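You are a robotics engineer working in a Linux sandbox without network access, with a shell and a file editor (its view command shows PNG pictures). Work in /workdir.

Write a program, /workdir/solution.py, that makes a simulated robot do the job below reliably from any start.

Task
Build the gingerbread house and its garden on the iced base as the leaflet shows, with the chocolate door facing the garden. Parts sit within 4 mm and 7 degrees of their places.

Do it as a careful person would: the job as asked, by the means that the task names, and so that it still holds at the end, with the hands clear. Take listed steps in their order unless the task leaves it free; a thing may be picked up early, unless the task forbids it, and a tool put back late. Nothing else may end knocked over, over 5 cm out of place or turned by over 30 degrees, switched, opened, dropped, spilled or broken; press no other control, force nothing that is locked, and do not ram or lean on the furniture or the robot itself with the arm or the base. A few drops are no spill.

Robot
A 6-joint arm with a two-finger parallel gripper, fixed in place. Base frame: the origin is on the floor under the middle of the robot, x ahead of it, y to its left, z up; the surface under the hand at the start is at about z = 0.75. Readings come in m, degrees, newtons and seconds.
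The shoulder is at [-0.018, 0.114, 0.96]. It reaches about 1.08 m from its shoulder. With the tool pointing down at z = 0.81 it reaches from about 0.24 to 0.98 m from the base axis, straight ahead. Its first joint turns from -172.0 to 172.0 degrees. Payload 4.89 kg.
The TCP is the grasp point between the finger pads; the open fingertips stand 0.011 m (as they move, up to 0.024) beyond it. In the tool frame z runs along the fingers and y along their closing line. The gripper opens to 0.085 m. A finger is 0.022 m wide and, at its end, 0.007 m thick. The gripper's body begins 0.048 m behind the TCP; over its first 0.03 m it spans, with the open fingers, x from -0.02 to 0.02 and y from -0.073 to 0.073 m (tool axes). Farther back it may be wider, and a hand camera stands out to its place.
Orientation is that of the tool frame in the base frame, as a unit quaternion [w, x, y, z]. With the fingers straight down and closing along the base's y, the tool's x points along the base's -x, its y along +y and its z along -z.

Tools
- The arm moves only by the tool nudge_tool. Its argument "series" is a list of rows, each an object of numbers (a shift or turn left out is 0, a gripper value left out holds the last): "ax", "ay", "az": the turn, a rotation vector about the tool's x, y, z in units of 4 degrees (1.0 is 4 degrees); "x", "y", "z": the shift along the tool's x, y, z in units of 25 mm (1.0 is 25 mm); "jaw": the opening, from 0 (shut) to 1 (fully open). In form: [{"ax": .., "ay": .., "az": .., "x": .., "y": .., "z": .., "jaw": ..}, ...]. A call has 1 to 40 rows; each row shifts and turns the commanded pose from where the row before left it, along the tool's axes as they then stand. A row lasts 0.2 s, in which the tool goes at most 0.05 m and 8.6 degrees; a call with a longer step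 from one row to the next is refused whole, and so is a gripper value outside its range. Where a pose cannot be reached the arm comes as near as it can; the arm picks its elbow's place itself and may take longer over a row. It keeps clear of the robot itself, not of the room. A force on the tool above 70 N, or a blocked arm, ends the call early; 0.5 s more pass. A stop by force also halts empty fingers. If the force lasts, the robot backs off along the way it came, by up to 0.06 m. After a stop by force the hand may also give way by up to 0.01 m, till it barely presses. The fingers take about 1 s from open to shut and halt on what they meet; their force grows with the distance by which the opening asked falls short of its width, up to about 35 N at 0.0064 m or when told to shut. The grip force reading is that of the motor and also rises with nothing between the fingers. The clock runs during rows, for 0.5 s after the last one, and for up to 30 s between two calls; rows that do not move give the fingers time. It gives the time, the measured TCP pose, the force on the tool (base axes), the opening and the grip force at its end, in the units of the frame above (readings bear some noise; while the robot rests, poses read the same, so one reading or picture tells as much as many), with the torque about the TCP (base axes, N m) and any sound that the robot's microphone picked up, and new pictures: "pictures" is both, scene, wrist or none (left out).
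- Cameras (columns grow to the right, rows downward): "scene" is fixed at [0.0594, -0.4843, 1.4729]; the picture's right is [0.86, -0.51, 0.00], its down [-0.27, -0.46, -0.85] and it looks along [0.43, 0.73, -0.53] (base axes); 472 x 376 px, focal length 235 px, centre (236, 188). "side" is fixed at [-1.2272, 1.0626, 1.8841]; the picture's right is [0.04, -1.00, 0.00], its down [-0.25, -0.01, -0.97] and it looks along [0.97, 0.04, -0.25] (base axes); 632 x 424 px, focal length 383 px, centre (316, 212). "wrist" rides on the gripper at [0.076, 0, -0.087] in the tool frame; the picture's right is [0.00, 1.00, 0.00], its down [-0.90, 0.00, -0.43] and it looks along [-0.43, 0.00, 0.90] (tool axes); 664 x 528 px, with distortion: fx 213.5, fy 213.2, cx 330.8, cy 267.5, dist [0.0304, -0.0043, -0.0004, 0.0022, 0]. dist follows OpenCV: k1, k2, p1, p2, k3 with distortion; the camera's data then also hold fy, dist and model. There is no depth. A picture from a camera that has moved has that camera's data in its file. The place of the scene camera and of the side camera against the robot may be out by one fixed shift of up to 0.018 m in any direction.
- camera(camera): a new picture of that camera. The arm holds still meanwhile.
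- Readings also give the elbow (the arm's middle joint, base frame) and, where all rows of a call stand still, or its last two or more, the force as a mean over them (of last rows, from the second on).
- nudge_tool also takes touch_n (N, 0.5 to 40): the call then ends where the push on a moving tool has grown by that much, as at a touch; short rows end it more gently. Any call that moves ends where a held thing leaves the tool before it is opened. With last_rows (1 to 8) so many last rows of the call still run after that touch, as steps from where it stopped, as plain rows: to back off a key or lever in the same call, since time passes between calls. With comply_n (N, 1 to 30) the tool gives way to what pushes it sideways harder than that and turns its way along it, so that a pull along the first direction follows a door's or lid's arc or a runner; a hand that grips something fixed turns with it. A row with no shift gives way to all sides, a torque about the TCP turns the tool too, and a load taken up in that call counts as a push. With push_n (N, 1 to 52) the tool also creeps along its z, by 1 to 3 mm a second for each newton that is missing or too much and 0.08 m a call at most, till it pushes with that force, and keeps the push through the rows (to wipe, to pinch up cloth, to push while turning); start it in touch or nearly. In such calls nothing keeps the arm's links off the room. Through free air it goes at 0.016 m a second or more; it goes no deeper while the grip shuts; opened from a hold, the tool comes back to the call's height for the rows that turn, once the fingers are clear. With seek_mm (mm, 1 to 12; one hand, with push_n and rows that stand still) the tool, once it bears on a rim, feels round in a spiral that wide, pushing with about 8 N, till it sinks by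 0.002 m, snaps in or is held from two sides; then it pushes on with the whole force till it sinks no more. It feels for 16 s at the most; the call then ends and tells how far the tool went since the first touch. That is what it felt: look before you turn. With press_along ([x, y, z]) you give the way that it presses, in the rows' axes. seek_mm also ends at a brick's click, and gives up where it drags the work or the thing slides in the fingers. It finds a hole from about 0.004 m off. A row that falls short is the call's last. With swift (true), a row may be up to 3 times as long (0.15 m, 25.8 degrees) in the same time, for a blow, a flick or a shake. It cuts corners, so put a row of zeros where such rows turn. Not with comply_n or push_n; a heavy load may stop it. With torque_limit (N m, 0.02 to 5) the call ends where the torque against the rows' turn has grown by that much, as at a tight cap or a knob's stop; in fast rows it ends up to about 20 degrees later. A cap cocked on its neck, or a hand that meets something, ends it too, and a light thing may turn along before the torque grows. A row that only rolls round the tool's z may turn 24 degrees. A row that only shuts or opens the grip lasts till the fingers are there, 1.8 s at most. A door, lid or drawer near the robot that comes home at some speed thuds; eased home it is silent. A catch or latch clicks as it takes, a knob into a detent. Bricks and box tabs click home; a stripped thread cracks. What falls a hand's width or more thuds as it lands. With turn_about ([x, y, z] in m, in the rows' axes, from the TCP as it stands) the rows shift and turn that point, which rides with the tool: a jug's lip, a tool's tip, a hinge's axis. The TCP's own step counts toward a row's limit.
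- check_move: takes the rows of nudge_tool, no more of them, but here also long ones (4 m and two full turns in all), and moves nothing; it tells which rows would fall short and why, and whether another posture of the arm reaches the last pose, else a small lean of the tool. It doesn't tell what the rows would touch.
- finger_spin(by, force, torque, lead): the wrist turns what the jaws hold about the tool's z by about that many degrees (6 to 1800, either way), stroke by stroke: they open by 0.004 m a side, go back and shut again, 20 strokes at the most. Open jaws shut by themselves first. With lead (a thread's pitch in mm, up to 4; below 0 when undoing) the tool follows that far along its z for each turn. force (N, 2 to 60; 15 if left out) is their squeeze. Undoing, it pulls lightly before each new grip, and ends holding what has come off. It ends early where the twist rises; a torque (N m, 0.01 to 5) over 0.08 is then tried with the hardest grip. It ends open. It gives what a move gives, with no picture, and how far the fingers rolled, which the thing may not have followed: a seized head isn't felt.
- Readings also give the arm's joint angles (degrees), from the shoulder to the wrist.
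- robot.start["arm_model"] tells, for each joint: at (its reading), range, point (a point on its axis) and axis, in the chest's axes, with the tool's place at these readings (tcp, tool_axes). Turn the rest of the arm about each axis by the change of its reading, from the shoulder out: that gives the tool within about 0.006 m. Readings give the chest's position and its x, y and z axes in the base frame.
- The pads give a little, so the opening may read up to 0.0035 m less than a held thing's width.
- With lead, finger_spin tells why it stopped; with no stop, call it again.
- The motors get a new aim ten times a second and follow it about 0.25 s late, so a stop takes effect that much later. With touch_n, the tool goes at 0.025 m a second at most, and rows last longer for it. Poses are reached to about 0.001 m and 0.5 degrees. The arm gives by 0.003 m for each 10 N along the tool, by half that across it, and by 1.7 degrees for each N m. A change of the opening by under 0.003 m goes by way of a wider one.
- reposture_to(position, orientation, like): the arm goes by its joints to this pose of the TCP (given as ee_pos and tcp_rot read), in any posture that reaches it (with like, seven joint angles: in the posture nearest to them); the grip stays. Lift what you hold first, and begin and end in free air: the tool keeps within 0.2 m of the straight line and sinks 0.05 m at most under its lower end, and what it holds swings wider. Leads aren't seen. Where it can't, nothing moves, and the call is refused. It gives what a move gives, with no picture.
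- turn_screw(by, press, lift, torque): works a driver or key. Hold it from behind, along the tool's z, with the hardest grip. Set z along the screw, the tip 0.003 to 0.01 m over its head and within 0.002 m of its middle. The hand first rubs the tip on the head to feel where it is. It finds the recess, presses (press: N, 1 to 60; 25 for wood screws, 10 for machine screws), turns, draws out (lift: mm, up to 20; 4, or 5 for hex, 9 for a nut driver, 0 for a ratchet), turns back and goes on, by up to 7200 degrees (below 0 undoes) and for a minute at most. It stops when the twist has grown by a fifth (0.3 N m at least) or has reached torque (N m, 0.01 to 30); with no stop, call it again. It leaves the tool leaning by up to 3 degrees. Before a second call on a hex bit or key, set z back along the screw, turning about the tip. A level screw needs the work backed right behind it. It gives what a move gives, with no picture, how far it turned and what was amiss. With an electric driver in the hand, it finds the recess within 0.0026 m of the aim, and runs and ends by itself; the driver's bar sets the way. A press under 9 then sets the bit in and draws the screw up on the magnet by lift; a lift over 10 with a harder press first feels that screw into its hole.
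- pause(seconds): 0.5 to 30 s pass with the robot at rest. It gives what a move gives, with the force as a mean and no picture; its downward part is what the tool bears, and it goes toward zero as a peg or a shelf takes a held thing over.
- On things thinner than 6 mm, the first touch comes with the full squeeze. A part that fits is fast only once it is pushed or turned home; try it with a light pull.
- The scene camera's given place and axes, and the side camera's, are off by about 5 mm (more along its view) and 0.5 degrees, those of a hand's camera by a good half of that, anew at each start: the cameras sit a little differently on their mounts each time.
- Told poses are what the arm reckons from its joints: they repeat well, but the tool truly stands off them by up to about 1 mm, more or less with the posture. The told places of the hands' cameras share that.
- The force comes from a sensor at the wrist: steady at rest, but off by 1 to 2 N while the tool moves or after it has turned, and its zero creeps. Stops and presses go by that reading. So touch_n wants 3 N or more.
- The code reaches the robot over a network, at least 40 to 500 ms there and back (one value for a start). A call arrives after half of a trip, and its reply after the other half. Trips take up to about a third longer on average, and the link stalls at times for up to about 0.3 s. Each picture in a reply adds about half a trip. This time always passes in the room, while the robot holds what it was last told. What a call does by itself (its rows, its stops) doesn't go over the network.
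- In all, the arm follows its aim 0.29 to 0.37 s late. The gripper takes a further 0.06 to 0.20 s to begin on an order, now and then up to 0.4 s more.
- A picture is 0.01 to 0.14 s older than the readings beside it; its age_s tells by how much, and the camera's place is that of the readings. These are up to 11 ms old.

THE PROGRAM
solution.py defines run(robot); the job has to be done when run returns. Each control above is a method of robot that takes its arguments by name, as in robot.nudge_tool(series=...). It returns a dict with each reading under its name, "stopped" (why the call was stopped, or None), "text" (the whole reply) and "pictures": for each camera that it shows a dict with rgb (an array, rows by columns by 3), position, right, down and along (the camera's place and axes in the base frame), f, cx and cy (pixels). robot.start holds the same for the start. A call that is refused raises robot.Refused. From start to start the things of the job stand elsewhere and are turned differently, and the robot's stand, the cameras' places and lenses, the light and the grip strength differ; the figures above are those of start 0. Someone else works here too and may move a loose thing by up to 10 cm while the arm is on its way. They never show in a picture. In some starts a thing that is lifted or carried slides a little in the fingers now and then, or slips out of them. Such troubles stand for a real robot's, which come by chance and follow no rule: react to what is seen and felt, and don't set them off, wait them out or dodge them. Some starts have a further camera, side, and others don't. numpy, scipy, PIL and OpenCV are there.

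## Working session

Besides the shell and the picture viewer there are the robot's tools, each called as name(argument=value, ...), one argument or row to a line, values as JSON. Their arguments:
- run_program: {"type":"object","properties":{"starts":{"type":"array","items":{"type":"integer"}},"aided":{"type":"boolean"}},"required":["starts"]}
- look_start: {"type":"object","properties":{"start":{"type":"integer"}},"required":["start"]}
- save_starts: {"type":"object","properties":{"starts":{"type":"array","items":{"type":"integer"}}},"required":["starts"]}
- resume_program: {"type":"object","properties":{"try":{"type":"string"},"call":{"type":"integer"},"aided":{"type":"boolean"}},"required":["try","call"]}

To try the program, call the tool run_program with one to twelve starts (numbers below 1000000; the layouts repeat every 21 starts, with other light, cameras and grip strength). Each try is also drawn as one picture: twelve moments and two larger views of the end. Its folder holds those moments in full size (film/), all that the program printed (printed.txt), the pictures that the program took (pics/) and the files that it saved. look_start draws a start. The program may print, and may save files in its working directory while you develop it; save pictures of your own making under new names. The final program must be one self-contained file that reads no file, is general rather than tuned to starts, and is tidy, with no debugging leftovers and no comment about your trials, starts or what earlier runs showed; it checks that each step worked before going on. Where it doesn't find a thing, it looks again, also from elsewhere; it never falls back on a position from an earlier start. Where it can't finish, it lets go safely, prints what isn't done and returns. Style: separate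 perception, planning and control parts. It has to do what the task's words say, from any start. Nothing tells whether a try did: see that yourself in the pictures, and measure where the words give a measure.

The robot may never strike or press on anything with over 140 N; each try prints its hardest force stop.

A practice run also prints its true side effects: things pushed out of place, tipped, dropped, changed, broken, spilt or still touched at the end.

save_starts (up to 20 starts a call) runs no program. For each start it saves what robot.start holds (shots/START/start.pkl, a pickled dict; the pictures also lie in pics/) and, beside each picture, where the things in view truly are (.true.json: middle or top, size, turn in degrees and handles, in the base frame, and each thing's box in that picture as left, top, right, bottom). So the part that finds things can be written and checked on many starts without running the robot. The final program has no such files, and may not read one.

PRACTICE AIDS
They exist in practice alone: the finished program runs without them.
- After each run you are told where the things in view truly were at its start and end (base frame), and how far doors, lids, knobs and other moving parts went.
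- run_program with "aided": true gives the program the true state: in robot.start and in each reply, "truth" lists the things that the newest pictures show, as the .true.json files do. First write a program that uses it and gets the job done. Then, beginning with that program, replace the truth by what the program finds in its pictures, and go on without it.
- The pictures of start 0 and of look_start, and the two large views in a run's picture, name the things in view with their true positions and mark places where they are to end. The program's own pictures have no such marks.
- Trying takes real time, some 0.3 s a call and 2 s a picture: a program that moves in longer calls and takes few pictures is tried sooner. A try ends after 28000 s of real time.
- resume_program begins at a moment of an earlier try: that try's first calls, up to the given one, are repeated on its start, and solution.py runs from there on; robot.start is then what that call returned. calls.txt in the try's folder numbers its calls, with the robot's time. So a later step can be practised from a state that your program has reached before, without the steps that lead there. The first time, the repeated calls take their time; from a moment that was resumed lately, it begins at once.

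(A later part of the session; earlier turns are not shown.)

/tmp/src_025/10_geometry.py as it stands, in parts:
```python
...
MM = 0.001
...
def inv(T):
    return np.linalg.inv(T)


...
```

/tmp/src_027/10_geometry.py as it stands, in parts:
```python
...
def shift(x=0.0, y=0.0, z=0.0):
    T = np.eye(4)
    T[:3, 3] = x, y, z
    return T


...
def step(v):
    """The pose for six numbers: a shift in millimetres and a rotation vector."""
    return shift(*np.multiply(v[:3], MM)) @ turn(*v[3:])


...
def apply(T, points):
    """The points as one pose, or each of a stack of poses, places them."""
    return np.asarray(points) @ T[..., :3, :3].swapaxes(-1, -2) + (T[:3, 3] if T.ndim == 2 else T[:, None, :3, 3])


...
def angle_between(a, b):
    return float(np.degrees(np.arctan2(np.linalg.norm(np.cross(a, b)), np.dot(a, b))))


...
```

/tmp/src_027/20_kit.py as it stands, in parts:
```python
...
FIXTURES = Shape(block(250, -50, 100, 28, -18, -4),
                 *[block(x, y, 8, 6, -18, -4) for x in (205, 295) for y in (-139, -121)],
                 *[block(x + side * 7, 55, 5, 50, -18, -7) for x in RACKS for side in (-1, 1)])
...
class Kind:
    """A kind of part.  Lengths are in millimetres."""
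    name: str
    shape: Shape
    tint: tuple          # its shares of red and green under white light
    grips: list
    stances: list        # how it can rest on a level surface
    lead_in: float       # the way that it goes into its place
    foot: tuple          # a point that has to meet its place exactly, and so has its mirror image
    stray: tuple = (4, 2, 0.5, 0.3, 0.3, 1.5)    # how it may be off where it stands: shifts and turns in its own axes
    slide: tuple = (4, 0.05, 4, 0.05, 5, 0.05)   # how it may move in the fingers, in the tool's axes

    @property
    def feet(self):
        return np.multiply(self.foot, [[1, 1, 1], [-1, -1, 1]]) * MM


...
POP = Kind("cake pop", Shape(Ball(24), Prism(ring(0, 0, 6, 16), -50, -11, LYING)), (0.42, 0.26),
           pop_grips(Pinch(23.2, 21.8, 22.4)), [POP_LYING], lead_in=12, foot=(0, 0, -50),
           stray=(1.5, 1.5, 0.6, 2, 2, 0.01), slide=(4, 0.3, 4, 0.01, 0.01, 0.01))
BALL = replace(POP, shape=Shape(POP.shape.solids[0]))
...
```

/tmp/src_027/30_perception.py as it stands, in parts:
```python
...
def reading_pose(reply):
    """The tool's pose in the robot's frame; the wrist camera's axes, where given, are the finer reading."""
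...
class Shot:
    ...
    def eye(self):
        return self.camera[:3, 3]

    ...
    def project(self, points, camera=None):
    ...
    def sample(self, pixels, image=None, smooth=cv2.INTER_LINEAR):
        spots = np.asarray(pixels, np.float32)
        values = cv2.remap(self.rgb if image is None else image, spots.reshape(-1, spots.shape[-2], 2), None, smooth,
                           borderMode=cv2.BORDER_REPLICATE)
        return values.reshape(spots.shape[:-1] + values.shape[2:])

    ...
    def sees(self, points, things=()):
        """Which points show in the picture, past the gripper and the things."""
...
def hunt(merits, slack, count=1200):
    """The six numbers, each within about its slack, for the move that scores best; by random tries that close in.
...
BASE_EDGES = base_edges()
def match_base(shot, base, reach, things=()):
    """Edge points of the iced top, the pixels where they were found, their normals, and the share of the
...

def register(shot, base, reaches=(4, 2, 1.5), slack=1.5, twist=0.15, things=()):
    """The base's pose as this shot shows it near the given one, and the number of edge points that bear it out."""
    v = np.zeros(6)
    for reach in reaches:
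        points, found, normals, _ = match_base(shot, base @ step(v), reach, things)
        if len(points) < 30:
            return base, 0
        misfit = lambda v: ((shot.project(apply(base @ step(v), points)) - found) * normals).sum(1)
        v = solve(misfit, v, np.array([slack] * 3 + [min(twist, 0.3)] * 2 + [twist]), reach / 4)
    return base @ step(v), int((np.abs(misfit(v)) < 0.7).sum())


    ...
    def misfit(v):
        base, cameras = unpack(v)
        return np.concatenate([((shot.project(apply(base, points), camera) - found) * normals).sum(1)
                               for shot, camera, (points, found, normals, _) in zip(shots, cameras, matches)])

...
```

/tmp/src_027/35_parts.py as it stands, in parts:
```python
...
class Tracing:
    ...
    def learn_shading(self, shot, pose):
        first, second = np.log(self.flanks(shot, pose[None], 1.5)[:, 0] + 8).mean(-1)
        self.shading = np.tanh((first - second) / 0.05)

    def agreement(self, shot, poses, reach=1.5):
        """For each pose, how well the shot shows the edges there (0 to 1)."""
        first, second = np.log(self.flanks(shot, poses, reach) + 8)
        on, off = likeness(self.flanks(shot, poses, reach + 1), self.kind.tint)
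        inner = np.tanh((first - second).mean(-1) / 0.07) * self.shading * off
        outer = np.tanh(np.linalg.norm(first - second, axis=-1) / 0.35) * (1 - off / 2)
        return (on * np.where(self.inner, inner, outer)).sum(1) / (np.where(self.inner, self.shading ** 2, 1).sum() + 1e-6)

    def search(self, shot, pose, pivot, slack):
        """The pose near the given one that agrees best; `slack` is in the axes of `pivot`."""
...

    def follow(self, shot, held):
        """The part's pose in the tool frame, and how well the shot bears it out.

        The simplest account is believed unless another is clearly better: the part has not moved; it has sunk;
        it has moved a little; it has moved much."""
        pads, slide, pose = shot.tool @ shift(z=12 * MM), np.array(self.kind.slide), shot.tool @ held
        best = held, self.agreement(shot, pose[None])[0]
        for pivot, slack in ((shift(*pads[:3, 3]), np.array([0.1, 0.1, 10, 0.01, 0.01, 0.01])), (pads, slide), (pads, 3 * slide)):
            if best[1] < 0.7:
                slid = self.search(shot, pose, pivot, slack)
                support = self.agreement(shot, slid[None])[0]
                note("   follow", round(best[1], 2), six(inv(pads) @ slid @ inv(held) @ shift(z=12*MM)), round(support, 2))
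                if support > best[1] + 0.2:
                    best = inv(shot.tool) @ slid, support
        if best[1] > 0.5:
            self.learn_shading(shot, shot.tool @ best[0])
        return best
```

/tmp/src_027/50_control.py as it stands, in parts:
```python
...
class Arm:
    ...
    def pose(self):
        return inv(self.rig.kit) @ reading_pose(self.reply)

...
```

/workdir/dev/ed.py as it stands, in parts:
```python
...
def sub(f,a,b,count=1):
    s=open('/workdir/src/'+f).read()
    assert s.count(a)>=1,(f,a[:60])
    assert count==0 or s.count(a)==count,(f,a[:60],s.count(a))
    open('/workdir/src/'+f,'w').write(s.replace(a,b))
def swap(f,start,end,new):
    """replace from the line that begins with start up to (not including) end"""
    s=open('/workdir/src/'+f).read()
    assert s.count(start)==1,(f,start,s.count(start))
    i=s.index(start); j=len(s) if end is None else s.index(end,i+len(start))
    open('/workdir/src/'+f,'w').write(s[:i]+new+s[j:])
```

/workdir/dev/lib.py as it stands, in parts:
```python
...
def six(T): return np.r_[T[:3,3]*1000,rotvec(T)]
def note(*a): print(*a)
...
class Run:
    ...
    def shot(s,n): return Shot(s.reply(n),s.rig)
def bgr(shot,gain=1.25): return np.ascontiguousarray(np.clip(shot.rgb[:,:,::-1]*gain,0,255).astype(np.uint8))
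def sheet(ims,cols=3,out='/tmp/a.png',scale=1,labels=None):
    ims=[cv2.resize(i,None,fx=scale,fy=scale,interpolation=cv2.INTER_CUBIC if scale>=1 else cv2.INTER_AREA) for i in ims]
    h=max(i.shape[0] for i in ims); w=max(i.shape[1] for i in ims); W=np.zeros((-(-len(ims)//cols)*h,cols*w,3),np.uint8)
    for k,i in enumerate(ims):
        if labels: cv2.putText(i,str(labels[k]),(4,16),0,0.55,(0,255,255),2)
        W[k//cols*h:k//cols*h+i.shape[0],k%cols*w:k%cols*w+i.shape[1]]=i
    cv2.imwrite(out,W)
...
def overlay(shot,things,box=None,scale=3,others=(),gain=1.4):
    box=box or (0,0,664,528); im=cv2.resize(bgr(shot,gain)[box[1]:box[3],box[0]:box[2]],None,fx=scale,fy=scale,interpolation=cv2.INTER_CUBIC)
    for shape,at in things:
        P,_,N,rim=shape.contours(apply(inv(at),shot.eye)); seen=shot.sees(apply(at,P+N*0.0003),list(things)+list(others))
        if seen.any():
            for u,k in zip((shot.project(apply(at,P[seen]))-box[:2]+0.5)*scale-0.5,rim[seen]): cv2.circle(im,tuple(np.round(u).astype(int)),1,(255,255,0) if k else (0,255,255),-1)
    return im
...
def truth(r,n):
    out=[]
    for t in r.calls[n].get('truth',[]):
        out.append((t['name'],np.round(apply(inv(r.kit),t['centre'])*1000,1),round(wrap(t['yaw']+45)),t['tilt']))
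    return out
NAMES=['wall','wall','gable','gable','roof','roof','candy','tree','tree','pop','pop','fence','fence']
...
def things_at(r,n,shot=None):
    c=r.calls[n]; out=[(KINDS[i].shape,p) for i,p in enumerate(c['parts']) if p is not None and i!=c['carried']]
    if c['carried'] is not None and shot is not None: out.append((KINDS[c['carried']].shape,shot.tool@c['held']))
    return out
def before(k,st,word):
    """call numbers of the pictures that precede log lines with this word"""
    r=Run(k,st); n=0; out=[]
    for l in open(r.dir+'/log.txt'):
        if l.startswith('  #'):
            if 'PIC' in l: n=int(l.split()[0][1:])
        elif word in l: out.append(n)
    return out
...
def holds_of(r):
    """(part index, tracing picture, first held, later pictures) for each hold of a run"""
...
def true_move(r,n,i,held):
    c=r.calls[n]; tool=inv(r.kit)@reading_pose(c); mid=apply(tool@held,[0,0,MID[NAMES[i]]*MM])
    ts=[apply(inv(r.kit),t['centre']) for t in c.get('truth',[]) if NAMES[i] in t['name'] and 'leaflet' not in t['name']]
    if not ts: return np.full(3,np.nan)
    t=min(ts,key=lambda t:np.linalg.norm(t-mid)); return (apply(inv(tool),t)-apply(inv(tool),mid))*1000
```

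```bash
cd /workdir/dev && cat > /tmp/t.py <<'E'
from lib import *
ims=[];lab=[]
for st in (107,109,111):
    r=Run(25,st)
    for i,n0,held,ns in holds_of(r):
        if NAMES[i]=='pop' and len(ns)>3:
            print(st,i,n0,ns, six(held))
            if len(ims)<12:
              for n in (n0,*before(25,st,'register')):
                if n==n0 or n in ns:
                    s=r.shot(n); ims.append(overlay(s,[(POP.shape,s.tool@held)],(240,130,420,400),1.8)); lab.append(f'{st}/{n}')
sheet(ims[:12],6,labels=lab)
E
python3 - < /tmp/t.py
```

```text
107 9 188 [189, 192, 198, 199, 203] [  -4.46   -0.00   16.72 -171.30    0.00   55.28]
109 9 180 [181, 184, 186, 189, 190, 194, 197] [ -3.54   0.00  16.63 157.53   9.48 -62.77]
111 10 439 [440, 442, 445, 446, 455, 457] [  -4.48    0.00   16.14 -174.81    0.00   42.92]
```

View /tmp/a.png

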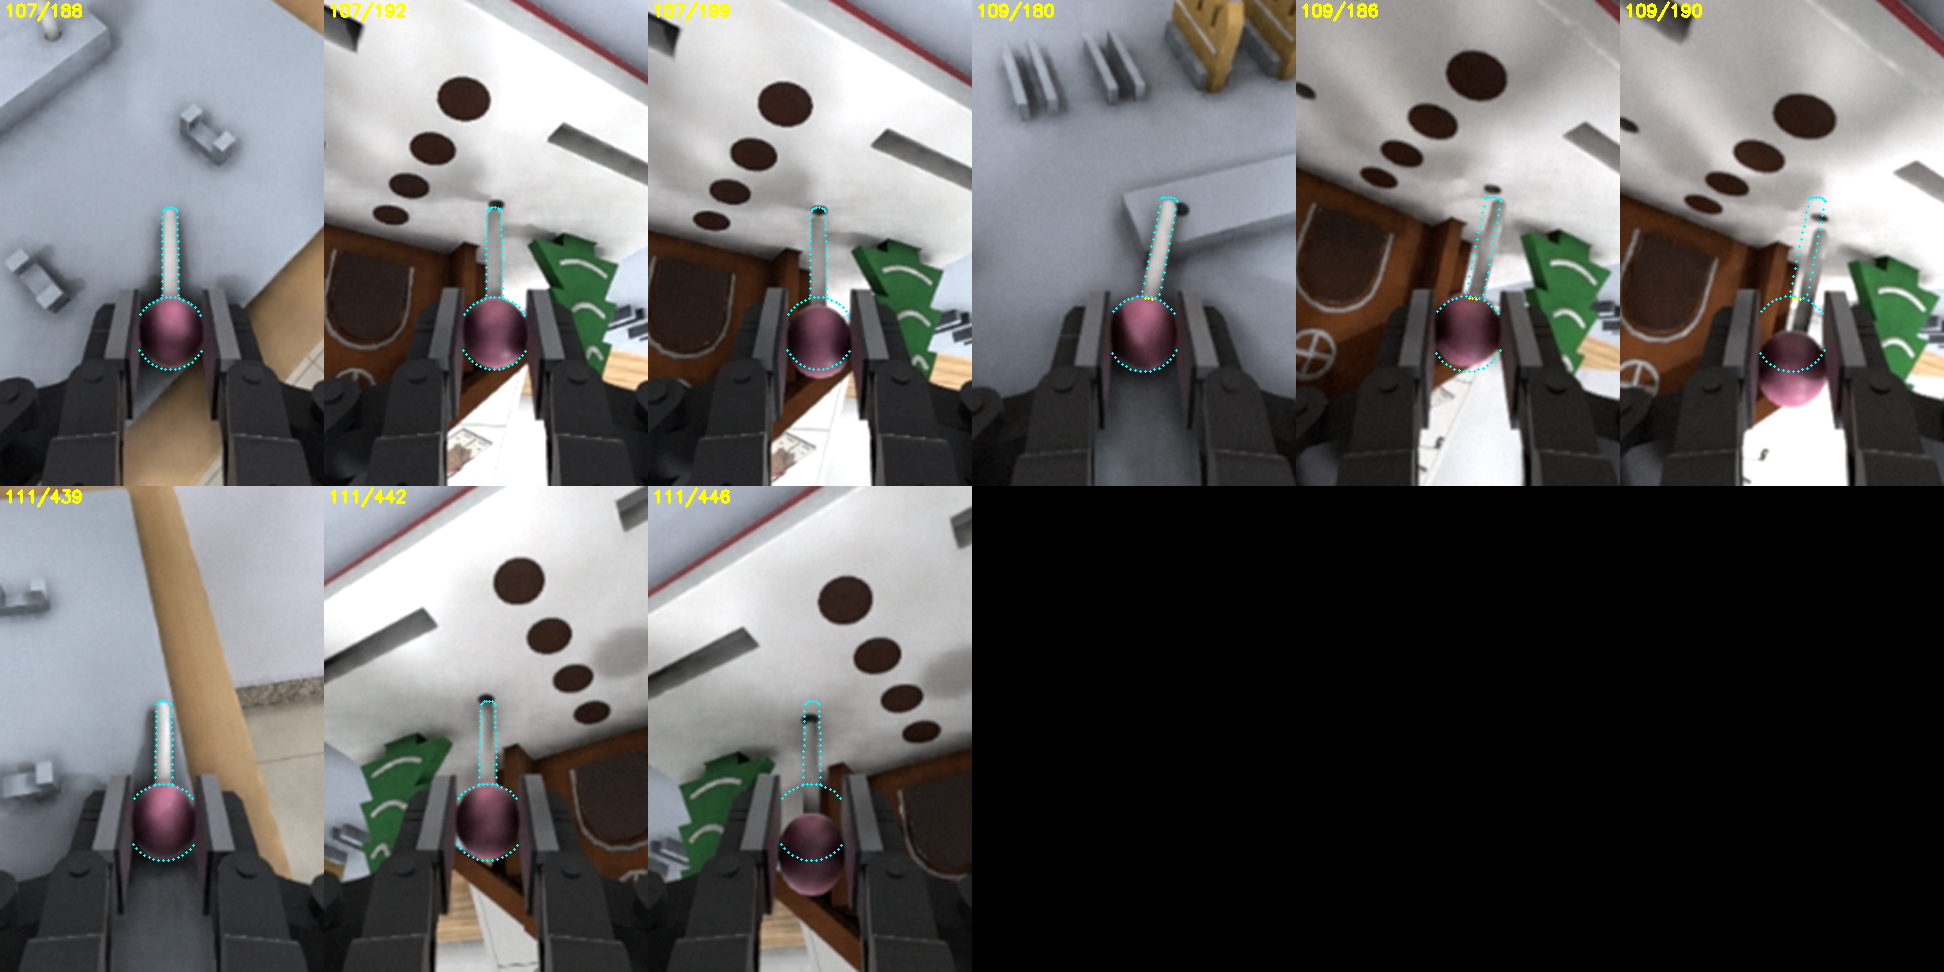

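```bash
cd /workdir/dev && cat > /tmp/t.py <<'E'
from lib import *
for st in (107,109,111):
    r=Run(25,st)
    for i,n0,held,ns in holds_of(r):
        if NAMES[i]=='pop':
            print(st,i,n0,six(held))
            for n in [n0]+ns:
                c=r.calls[n]; tool=inv(r.kit)@reading_pose(c); pose=tool@held
                mid=apply(pose,[0,0,-19*MM])
                ts=[t for t in c.get('truth',[]) if 'pop' in t['name']]
                if not ts: continue
                t=min(ts,key=lambda t:np.linalg.norm(apply(inv(r.kit),t['centre'])-mid))
                print('  ',n,'w',c['width'],'g',c['gripper_force'],'d(tool)',true_move(r,n,i,held),'d(K)',(apply(inv(r.kit),t['centre'])-mid)*1000,'tilt',t['tilt'],round(angle_between(pose[:3,2],[0,0,1]),1),'F',c['wrist_force'])
print(t)
E
python3 - < /tmp/t.py
```

```text
107 9 171 [  6.31   0.00  15.35 111.03  45.98 -92.48]
   171 w 0.0223 g 1.6 d(tool) [ 0.88  0.21  0.20] d(K) [-0.41 -0.81 -0.20] tilt 80 79.5 F [0.2, 0.1, -0.2]
   172 w 0.022 g 0.7 d(tool) [ 0.50 -0.14 -0.10] d(K) [ 0.01 -0.52  0.10] tilt 80 79.5 F [0.4, 0.1, -1.1]
   173 w 0.022 g 0.9 d(tool) [ 0.53 -0.36  0.18] d(K) [-0.36  0.53 -0.18] tilt 80 79.7 F [-4.0, -0.6, 0.5]
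107 9 188 [  -4.46   -0.00   16.72 -171.30    0.00   55.28]
   188 w 0.022 g 1.7 d(tool) [-0.12 -0.10  0.20] d(K) [-0.04  0.11 -0.22] tilt 79 79.6 F [0.3, 0.2, 0.0]
   189 w 0.022 g 0.9 d(tool) [ 0.37 -0.30 -0.17] d(K) [-0.11  0.32  0.38] tilt 79 79.6 F [-0.1, 0.0, -0.7]
   192 w 0.022 g 0.9 d(tool) [ 0.55 -0.40  0.08] d(K) [ 0.55 -0.14 -0.38] tilt 0 0.3 F [4.2, 0.8, -1.7]
   198 w 0.0216 g 1.0 d(tool) [-1.25 -0.19 -2.33] d(K) [ 0.33 -0.22  2.62] tilt 0 0.3 F [-0.1, 0.3, 0.3]
   199 w 0.022 g 1.2 d(tool) [-1.54 -0.38 -2.48] d(K) [ 0.42  0.00  2.92] tilt 0 0.3 F [-0.1, 0.0, -0.9]
   203 w 0.0212 g 0.1 d(tool) [-20.25   0.16   7.63] d(K) [-10.60  18.00   5.65] tilt 48 0.2 F [0.0, 0.0, 0.0]
109 9 180 [ -3.54   0.00  16.63 157.53   9.48 -62.77]
   180 w 0.0216 g 1.3 d(tool) [ 0.01 -0.04  1.74] d(K) [ 0.51  1.37 -0.95] tilt 100 100.6 F [-0.4, -0.1, -0.2]
   181 w 0.0216 g 0.6 d(tool) [-0.34  0.17  1.97] d(K) [ 0.73  1.30 -1.35] tilt 100 100.6 F [0.1, 0.2, -0.9]
   184 w 0.0216 g 0.9 d(tool) [-0.50  0.55  2.91] d(K) [-1.37  1.95 -1.83] tilt 7 2.6 F [9.2, 1.4, -0.7]
   186 w 0.0216 g 0.5 d(tool) [ 0.24  1.46  2.95] d(K) [-1.81  1.06 -2.55] tilt 4 0.3 F [9.5, 1.6, -0.4]
   189 w 0.0216 g 0.5 d(tool) [-9.32 -0.10 -5.41] d(K) [-3.29  1.54 10.15] tilt 2 0.3 F [0.4, -0.2, 0.4]
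   190 w 0.0216 g 0.4 d(tool) [-9.20  0.22 -5.05] d(K) [-3.59  1.53  9.75] tilt 2 0.3 F [0.2, -0.3, -0.5]
   194 w 0.0211 g 0.0 d(tool) [-23.35  -8.53  -0.01] d(K) [-4.66 17.08 17.45] tilt 33 0.3 F [0.4, 0.0, 0.2]
   197 w 0.0211 g 0.1 d(tool) [-123.08 -163.41 -139.15] d(K) [-211.58 -122.19  -38.95] tilt 89 100.6 F [-9.8, -1.4, 0.4]
111 9 279 [  -0.22   -0.00   16.17  121.14   32.43 -100.83]
   279 w 0.0207 g 0.5 d(tool) [ 1.42 -0.26  0.69] d(K) [ 0.15 -1.43 -0.69] tilt 79 79.6 F [-0.3, 0.5, -0.1]
   280 w 0.0207 g 1.0 d(tool) [ 1.51 -0.05  0.49] d(K) [-0.06 -1.51 -0.49] tilt 79 79.6 F [-0.5, 0.3, -0.3]
   281 w 0.0207 g 0.2 d(tool) [ 1.42 -1.01  0.35] d(K) [-1.64 -0.60 -0.35] tilt 79 79.8 F [0.2, 2.9, -4.6]
111 9 301 [  -4.47    0.00   17.00 -167.18    0.00   66.71]
   301 w 0.0196 g 2.9 d(tool) [ 0.82  0.44  1.47] d(K) [-0.85  1.35 -0.70] tilt 79 79.6 F [-0.1, -0.1, -0.4]
   302 w 0.0196 g 2.5 d(tool) [ 0.60 -0.50  0.68] d(K) [-0.99  0.22 -0.19] tilt 79 79.6 F [0.0, 0.0, -1.0]
   304 w 0.0196 g 2.6 d(tool) [ 0.89  0.61  0.69] d(K) [-0.61 -0.17 -1.11] tilt 1 0.2 F [2.6, -1.9, 2.5]
   307 w 0.0196 g 3.0 d(tool) [ 0.53  0.43  0.37] d(K) [-0.43 -0.13 -0.63] tilt 1 0.2 F [-1.0, -0.2, 2.6]
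111 10 439 [  -4.48    0.00   16.14 -174.81    0.00   42.92]
   439 w 0.0205 g 0.7 d(tool) [ 0.16  0.38  1.35] d(K) [ 1.08 -0.57 -0.70] tilt 79 79.6 F [-0.2, -0.2, -0.9]
   440 w 0.0205 g 0.5 d(tool) [ 0.30 -0.11  1.68] d(K) [ 1.51 -0.15 -0.79] tilt 79 79.6 F [0.0, -0.1, -0.8]
   442 w 0.0205 g 0.4 d(tool) [ 1.04 -0.60  1.17] d(K) [ 0.33 -0.62 -1.53] tilt 1 0.3 F [1.5, 0.3, -3.4]
   445 w 0.0207 g 0.6 d(tool) [-4.81 -0.63 -7.94] d(K) [ 0.82  0.15  9.27] tilt 1 0.3 F [0.6, 0.0, 0.5]
   446 w 0.0207 g 0.7 d(tool) [-4.63  0.12 -7.82] d(K) [ 0.12  0.44  9.07] tilt 1 0.3 F [0.0, 0.2, -0.5]
   455 w 0.0205 g 0.2 d(tool) [-19.05  19.32   4.69] d(K) [-7.14 26.16  4.77] tilt 63 0.3 F [-0.3, -0.8, 0.1]
   457 w 0.0205 g 0.0 d(tool) [-159.96  -75.05 -213.66] d(K) [-248.80  122.18    6.28] tilt 6 79.4 F [-2.1, -0.5, 2.6]
{'name': 'cake pop', 'centre': [0.5, 0.28, 0.795], 'size': [0.024, 0.024, 0.062], 'yaw': 123.0, 'tilt': 6, 'foot_top_z': [0.763, 0.828]}
```

```bash
cd /workdir/dev && cat > /tmp/t.py <<'E'
from lib import *
ims=[];lab=[]
for st,ns,hole in ((107,(192,198,199,203),-36),(109,(186,189,190,194),-36),(111,(304,307),-36),(111,(442,445,446,455),36)):
    r=Run(25,st)
    for n in ns:
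        c=r.calls[n]; ts=[t for t in c['truth'] if 'pop' in t['name']]
        t=min(ts,key=lambda t:np.linalg.norm(apply(inv(r.kit),t['centre'])*1000-[hole,-58,30]))
        print(st,n,apply(inv(r.kit),t['centre'])*1000-[hole,-58,0],t['tilt'],t['foot_top_z'],t['centre'], c['stopped'])
        s=r.shot(n); u=s.project(np.array([hole,-58,0])*MM).astype(int)
        ims.append(bgr(s,1.1)[u[1]-25:u[1]+55,u[0]-22:u[0]+22].copy()); lab.append(f'{st}/{n}')
    print([t for t in r.calls[ns[0]]['truth'] if 'base' in t['name']])
sheet(ims,7,scale=5,labels=lab)
E
python3 - < /tmp/t.py
```

```text
107 192 [ 2.95 -3.42 37.32] 0 [0.782, 0.844] [0.467, 0.238, 0.813] None
107 198 [ 1.54 -2.01 32.32] 0 [0.777, 0.839] [0.467, 0.24, 0.808] stopped in row 6: the held thing left the tool; the commanded pose is now the measured one
107 199 [ 1.54 -2.01 36.32] 0 [0.781, 0.843] [0.467, 0.24, 0.812] None
107 203 [-10.49  15.67  22.32] 48 [0.765, 0.83] [0.471, 0.261, 0.798] None
[{'name': 'iced base', 'centre': [0.534, 0.258, 0.767], 'size': [0.24, 0.25, 0.018], 'yaw': -45.0, 'tilt': 0, 'foot_top_z': [0.758, 0.776]}]
109 186 [-1.19 -2.41 35.11] 4 [0.78, 0.843] [0.5, 0.348, 0.811] None
109 189 [-1.19 -2.41 31.11] 2 [0.775, 0.838] [0.5, 0.348, 0.807] None
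109 190 [ 0.21 -0.99 36.11] 2 [0.781, 0.844] [0.502, 0.348, 0.812] None
109 194 [-0.58 13.86 26.11] 33 [0.767, 0.836] [0.512, 0.359, 0.802] None
[{'name': 'iced base', 'centre': [0.569, 0.364, 0.767], 'size': [0.24, 0.25, 0.018], 'yaw': -45.0, 'tilt': 0, 'foot_top_z': [0.758, 0.776]}]
111 304 [-0.59 -0.79 34.85] 1 [0.78, 0.842] [0.502, 0.278, 0.811] None
111 307 [-0.59 -0.79 18.85] 1 [0.764, 0.826] [0.502, 0.278, 0.795] None
[{'name': 'iced base', 'centre': [0.569, 0.293, 0.767], 'size': [0.24, 0.25, 0.018], 'yaw': -45.0, 'tilt': 0, 'foot_top_z': [0.758, 0.776]}]
111 442 [-2.58 -4.21 36.85] 1 [0.782, 0.844] [0.549, 0.226, 0.813] None
111 445 [-1.17 -4.20 30.85] 1 [0.776, 0.838] [0.55, 0.225, 0.807] None
111 446 [-1.88 -2.08 35.85] 1 [0.781, 0.843] [0.551, 0.227, 0.812] None
111 455 [-8.29 22.65 13.85] 63 [0.761, 0.819] [0.564, 0.249, 0.79] None
[{'name': 'iced base', 'centre': [0.569, 0.293, 0.767], 'size': [0.24, 0.25, 0.018], 'yaw': -45.0, 'tilt': 0, 'foot_top_z': [0.758, 0.776]}]
```

View /tmp/a.png

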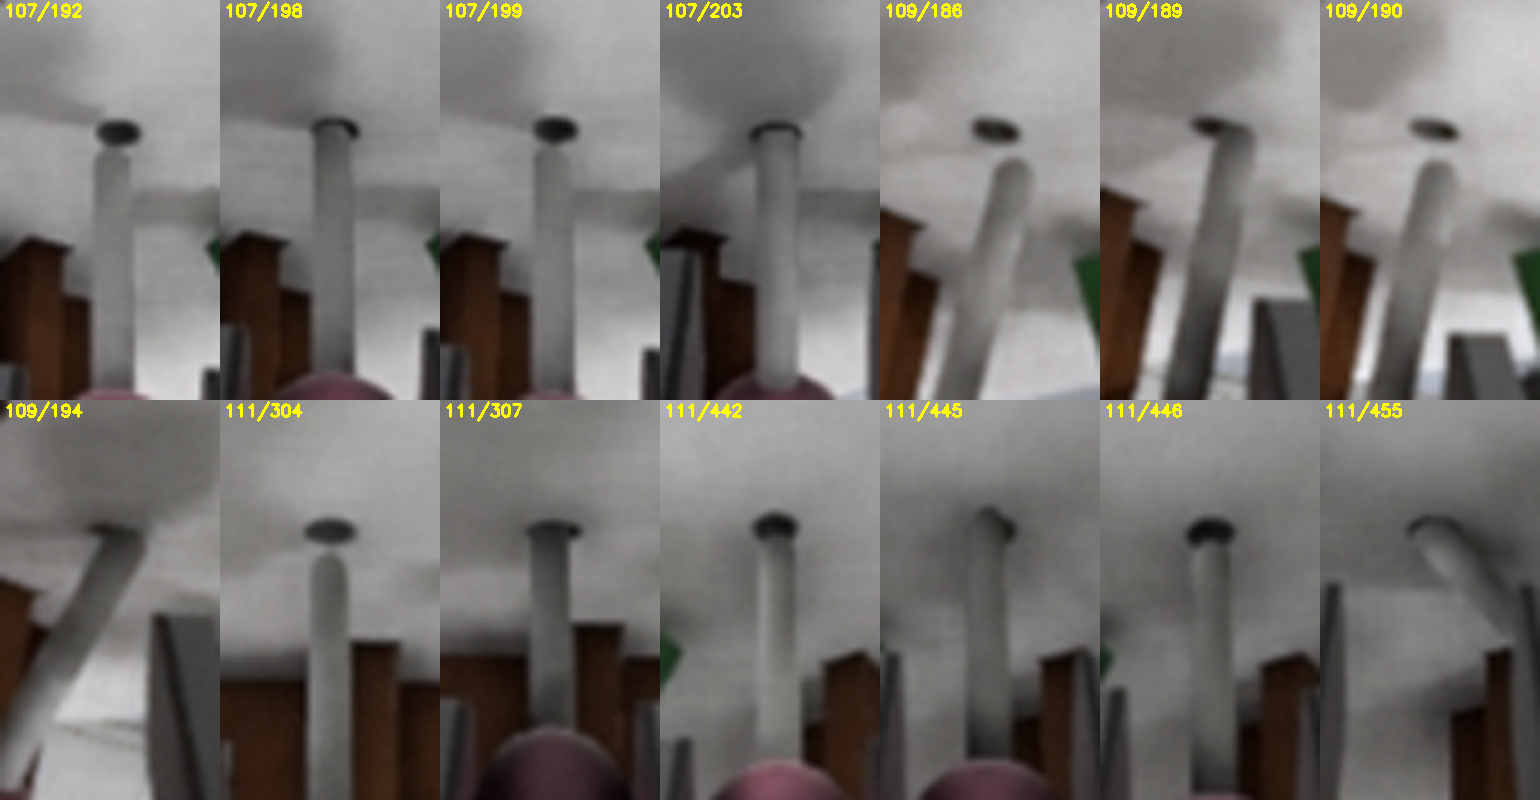

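```bash
cd /workdir/dev && cat > /tmp/t.py <<'E'
from ed import *
# ---------- perception: base
sub('30_perception.py','''def register(shot, base, reaches=(4, 2, 1.5), slack=1.5, twist=0.15, things=()):
    """The base's pose as this shot shows it near the given one, and the number of edge points that bear it out."""
    v = np.zeros(6)
    for reach in reaches:
        points, found, normals, _ = match_base(shot, base @ step(v), reach, things)
        if len(points) < 30:
            return base, 0
''','''def register(shot, base, reaches=(4, 2, 1.5), slack=1.5, twist=0.15, things=()):
    """The base's pose as this shot shows it near the given one, and the share of its edges that bear it out."""
    v = np.zeros(6)
    for reach in reaches:
        points, found, normals, share = match_base(shot, base @ step(v), reach, things)
        if len(points) < 30:
            return base, 0.0
''')
sub('30_perception.py','''    return base @ step(v), int((np.abs(misfit(v)) < 0.7).sum())
''','''    return base @ step(v), share * (np.abs(misfit(v)) < 0.7).mean()


def follow_base(shot, base, things):
    """Like register, but it also finds a base that has been pushed aside."""
    points, _, toward_icing = BASE_EDGES[:, shot.sees(apply(base, BASE_EDGES[0]), things)]

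    def merits(moves, reach):
        icing, beside = (shot.sample(shot.project(apply(base @ moves, points + side * toward_icing * reach * MM))).min(-1)
                         for side in (1, -1))
        return np.tanh((icing - beside) / 25).sum(1)

    found = [register(shot, base, things=things)]
    if found[0][1] < 0.7 and len(points) > 30:
        pushed = base @ step(hunt(merits, np.array([22, 22, 0.01, 0.01, 0.01, 4]), 4000))
        found.append(register(shot, pushed, twist=0.5, things=things))
    return max(found, key=lambda entry: entry[1])
''')
# ---------- tracing
swap('35_parts.py','    def follow(self, shot, held):',None,'''    def follow(self, shot, held):
        """The part's pose in the tool frame, and how well the shot bears it out.

        The simplest account is believed unless another is clearly better: the part has not moved; it has sunk; it
        has moved anyhow.  A ball shows too little of its distance, so a pop is only followed along its stick."""
        pads, pose, lengthwise = shot.tool @ shift(z=12 * MM), shot.tool @ held, (0.1, 0.1, 10, 0.01, 0.01, 0.01)
        accounts = [(pose, lengthwise)] if self.kind is POP else [(shift(*pads[:3, 3]), lengthwise), (pads, self.kind.slide)]
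        best = held, self.agreement(shot, pose[None])[0]
        for pivot, slack in accounts:
            if best[1] < 0.7:
                slid = self.search(shot, pose, pivot, np.array(slack))
                support = self.agreement(shot, slid[None])[0]
                note("   follow", round(best[1], 2), six(inv(pads) @ slid @ inv(held) @ shift(z=12*MM)), round(support, 2))
                if support > best[1] + 0.2:
                    best = inv(shot.tool) @ slid, support
        if best[1] > 0.5:
            self.learn_shading(shot, shot.tool @ best[0])
        return best
''')
sub('20_kit.py','''stray=(1.5, 1.5, 0.6, 2, 2, 0.01), slide=(4, 0.3, 4, 0.01, 0.01, 0.01))''','''stray=(1.5, 1.5, 0.6, 2, 2, 0.01), leeway=3)''')
sub('20_kit.py','''    stray: tuple = (4, 2''','''    leeway: float = 0.6  # by how much the foot may miss and yet go in
    stray: tuple = (4, 2''')
E
python3 - < /tmp/t.py; cat > /tmp/t.py <<'E'
from lib import *
for k,st in ((25,107),(25,111),(27,106),(27,108),(27,110)):
    r=Run(k,st); out=[]
    ns=before(k,st,'register')
    if st in(108,110): ns=ns+r.pics[-40::6]
    for n in ns[:14]:
        s=r.shot(n); th=[(FIXTURES,np.eye(4))]+things_at(r,n,s); t=time.time()
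        a=register(s,np.eye(4),things=th); b=follow_base(s,np.eye(4),th)
        tb=[x for x in truth(r,n) if 'base' in x[0]]
        print(k,st,n,r.calls[n]['carried'],'%.2f %.2f'%(a[1],b[1]),six(b[0])[[0,1,5]],tb[0][1:3] if tb else '','%.1f'%(time.time()-t))
E
python3 - < /tmp/t.py
```

```text
25 107 19 0 0.99 0.99 [ 0.04  0.10  0.02] (array([ 0.20,  0.10, -8.70]), 0) 0.1
25 107 35 1 0.99 0.99 [ 0.05  0.06 -0.02] (array([ 0.20,  0.10, -8.70]), 0) 0.1
25 107 51 2 1.00 1.00 [ 0.41  0.02 -0.05] (array([ 0.20,  0.10, -8.70]), 0) 0.1
25 107 68 3 1.00 1.00 [-0.02 -0.12  0.01] (array([ 0.20,  0.10, -8.70]), 0) 0.1
25 107 84 4 1.00 1.00 [-0.14 -0.12  0.01] (array([ 0.20,  0.10, -8.70]), 0) 0.1
25 107 97 5 1.00 1.00 [-0.09  0.13 -0.02] (array([ 0.20,  0.10, -8.70]), 0) 0.1
25 107 111 6 1.00 1.00 [-0.06 -0.18 -0.01] (array([ 0.20,  0.10, -8.70]), 0) 0.2
25 107 127 7 0.98 0.98 [ 0.12  0.19 -0.01] (array([ 0.20,  0.10, -8.70]), 0) 0.1
25 107 142 8 0.91 0.91 [ 0.22  0.17 -0.06] (array([ 0.20,  0.10, -8.70]), 0) 0.1
25 107 192 9 0.99 0.99 [-0.15 -0.07  0.05] (array([ 0.20,  0.10, -8.70]), 0) 0.2
25 107 199 9 0.97 0.97 [-0.22  0.05  0.06] (array([ 0.20,  0.10, -8.70]), 0) 0.1
25 111 19 0 1.00 1.00 [-0.20 -0.12  0.02] (array([ 0.10, -0.70, -9.20]), 0) 0.2
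25 111 37 1 0.99 0.99 [ 0.06  0.07 -0.01] (array([ 0.10, -0.70, -9.20]), 0) 0.2
25 111 51 2 0.99 0.99 [ 0.53  0.27 -0.06] (array([ 0.10, -0.70, -9.20]), 0) 0.2
25 111 63 3 1.00 1.00 [-0.37 -0.03 -0.01] (array([ 0.10, -0.70, -9.20]), 0) 0.2
25 111 80 4 1.00 1.00 [ 0.55 -0.46  0.06] (array([ 0.10, -0.70, -9.20]), 0) 0.2
25 111 92 5 0.99 0.99 [-0.46 -0.12 -0.09] (array([ 0.10, -0.70, -9.20]), 0) 0.2
25 111 110 6 1.00 1.00 [ 0.21 -0.10 -0.01] (array([ 0.10, -0.70, -9.20]), 0) 0.2
25 111 125 7 1.00 1.00 [-0.07 -0.08 -0.04] (array([ 0.10, -0.70, -9.20]), 0) 0.1
25 111 148 8 0.96 0.96 [ 0.11  0.23  0.02] (array([ 0.10, -0.70, -9.20]), 0) 0.1
25 111 304 9 0.98 0.98 [ 0.24 -0.35  0.00] (array([ 0.10, -0.70, -9.20]), 0) 0.2
25 111 442 10 0.98 0.98 [-0.04 -0.19 -0.01] (array([ 0.10, -0.70, -9.20]), 0) 0.2
25 111 446 10 0.96 0.96 [ 0.22  0.03 -0.03] (array([ 0.10, -0.70, -9.20]), 0) 0.2
27 106 29 0 0.98 0.98 [-0.21  0.17 -0.01] (array([ 0.40,  0.10, -9.00]), 0) 0.2
27 106 34 0 0.97 0.97 [-0.32 -0.20 -0.05] (array([ 0.40,  0.10, -9.00]), 0) 0.2
27 106 63 0 0.98 0.98 [-0.14 -0.36 -0.06] (array([ 0.40,  0.10, -9.00]), 0) 0.2
27 106 66 0 0.96 0.96 [-0.44 -0.40 -0.13] (array([-0.30, -0.60, -9.00]), 0) 0.2
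27 106 77 0 0.97 0.97 [-1.11 -1.05 -0.09] (array([-0.30, -0.60, -9.00]), 0) 0.2
27 106 80 0 0.97 0.97 [-1.08 -0.86 -0.14] (array([-0.30, -0.60, -9.00]), 0) 0.2
27 106 90 0 0.97 0.97 [-0.76 -0.66 -0.05] (array([-0.30, -0.60, -9.00]), 0) 0.2
27 106 127 0 0.98 0.98 [-1.05 -0.83 -0.11] (array([-0.30, -0.60, -9.00]), 0) 0.2
27 106 139 0 0.96 0.96 [-1.18 -1.19 -0.17] (array([-1.10, -1.30, -9.00]), 0) 0.2
27 106 173 0 0.98 0.98 [-1.99 -1.50 -0.16] (array([-1.80, -2.10, -9.00]), 0) 0.2
27 106 186 0 0.94 0.94 [-1.99 -1.84 -0.25] (array([-1.80, -2.10, -9.00]), 0) 0.2
27 106 190 0 0.96 0.96 [-2.10 -2.27 -0.22] (array([-1.80, -2.10, -9.00]), 0) 0.2
27 106 234 0 0.97 0.97 [-1.88 -2.23 -0.23] (array([-1.80, -2.10, -9.00]), 0) 0.2
27 106 242 0 0.96 0.96 [-2.20 -2.41 -0.23] (array([-1.80, -2.10, -9.00]), 0) 0.2
27 108 24 0 0.95 0.95 [-0.31  0.09  0.00] (array([-1.00,  0.20, -8.20]), 0) 0.2
27 108 50 1 0.98 0.98 [ 0.12 -0.13 -0.00] (array([-1.00,  0.20, -8.20]), 0) 0.2
27 108 57 1 0.97 0.97 [-0.11 -0.03 -0.00] (array([-1.00,  0.20, -8.20]), 0) 0.2
27 108 67 2 1.00 1.00 [ 0.16 -0.22  0.05] (array([-1.00,  0.20, -8.20]), 0) 0.1
27 108 74 2 0.95 0.95 [ 0.34 -0.14  0.05] (array([-1.00,  0.20, -8.20]), 0) 0.1
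27 108 83 None 0.99 0.99 [ 0.07 -0.43  0.06] (array([-1.00,  0.20, -8.20]), 0) 0.2
27 108 92 2 0.98 0.98 [-0.15 -0.90 -0.09] (array([-1.00,  0.20, -8.20]), 0) 0.1
27 108 103 None 1.00 1.00 [-0.02  0.39 -0.00] (array([-1.00,  0.20, -8.20]), 0) 0.1
27 108 109 None 1.00 1.00 [ 0.48 -0.61  0.01] (array([-1.00,  0.20, -8.20]), 0) 0.1
27 110 25 0 0.96 0.96 [-0.53  0.06 -0.00] (array([-0.10,  0.30, -8.40]), 0) 0.2
27 110 40 1 0.98 0.98 [-0.15 -0.08  0.01] (array([-0.10,  0.30, -8.40]), 0) 0.2
27 110 44 1 0.95 0.95 [ 0.13  0.07 -0.00] (array([-0.10,  0.30, -8.40]), 0) 0.2
27 110 58 2 1.00 1.00 [ 0.20  0.39  0.03] (array([-0.10,  0.30, -8.40]), 0) 0.1
27 110 64 2 0.94 0.94 [ 0.55  0.10  0.14] (array([ 0.60,  1.00, -8.40]), 0) 0.2
27 110 71 2 0.17 0.89 [ 17.69   4.64   1.90] (array([17.60,  5.30, -8.40]), 2) 2.5
27 110 80 None 0.30 0.97 [ 18.72   4.91   1.64] (array([17.60,  5.30, -8.40]), 2) 3.0
27 110 93 None 0.20 0.98 [ 18.39   5.06   1.89] (array([17.60,  5.30, -8.40]), 2) 3.0
27 110 102 2 0.44 0.95 [ 18.68   5.27   1.84] (array([18.30,  6.00, -8.40]), 2) 2.6
```

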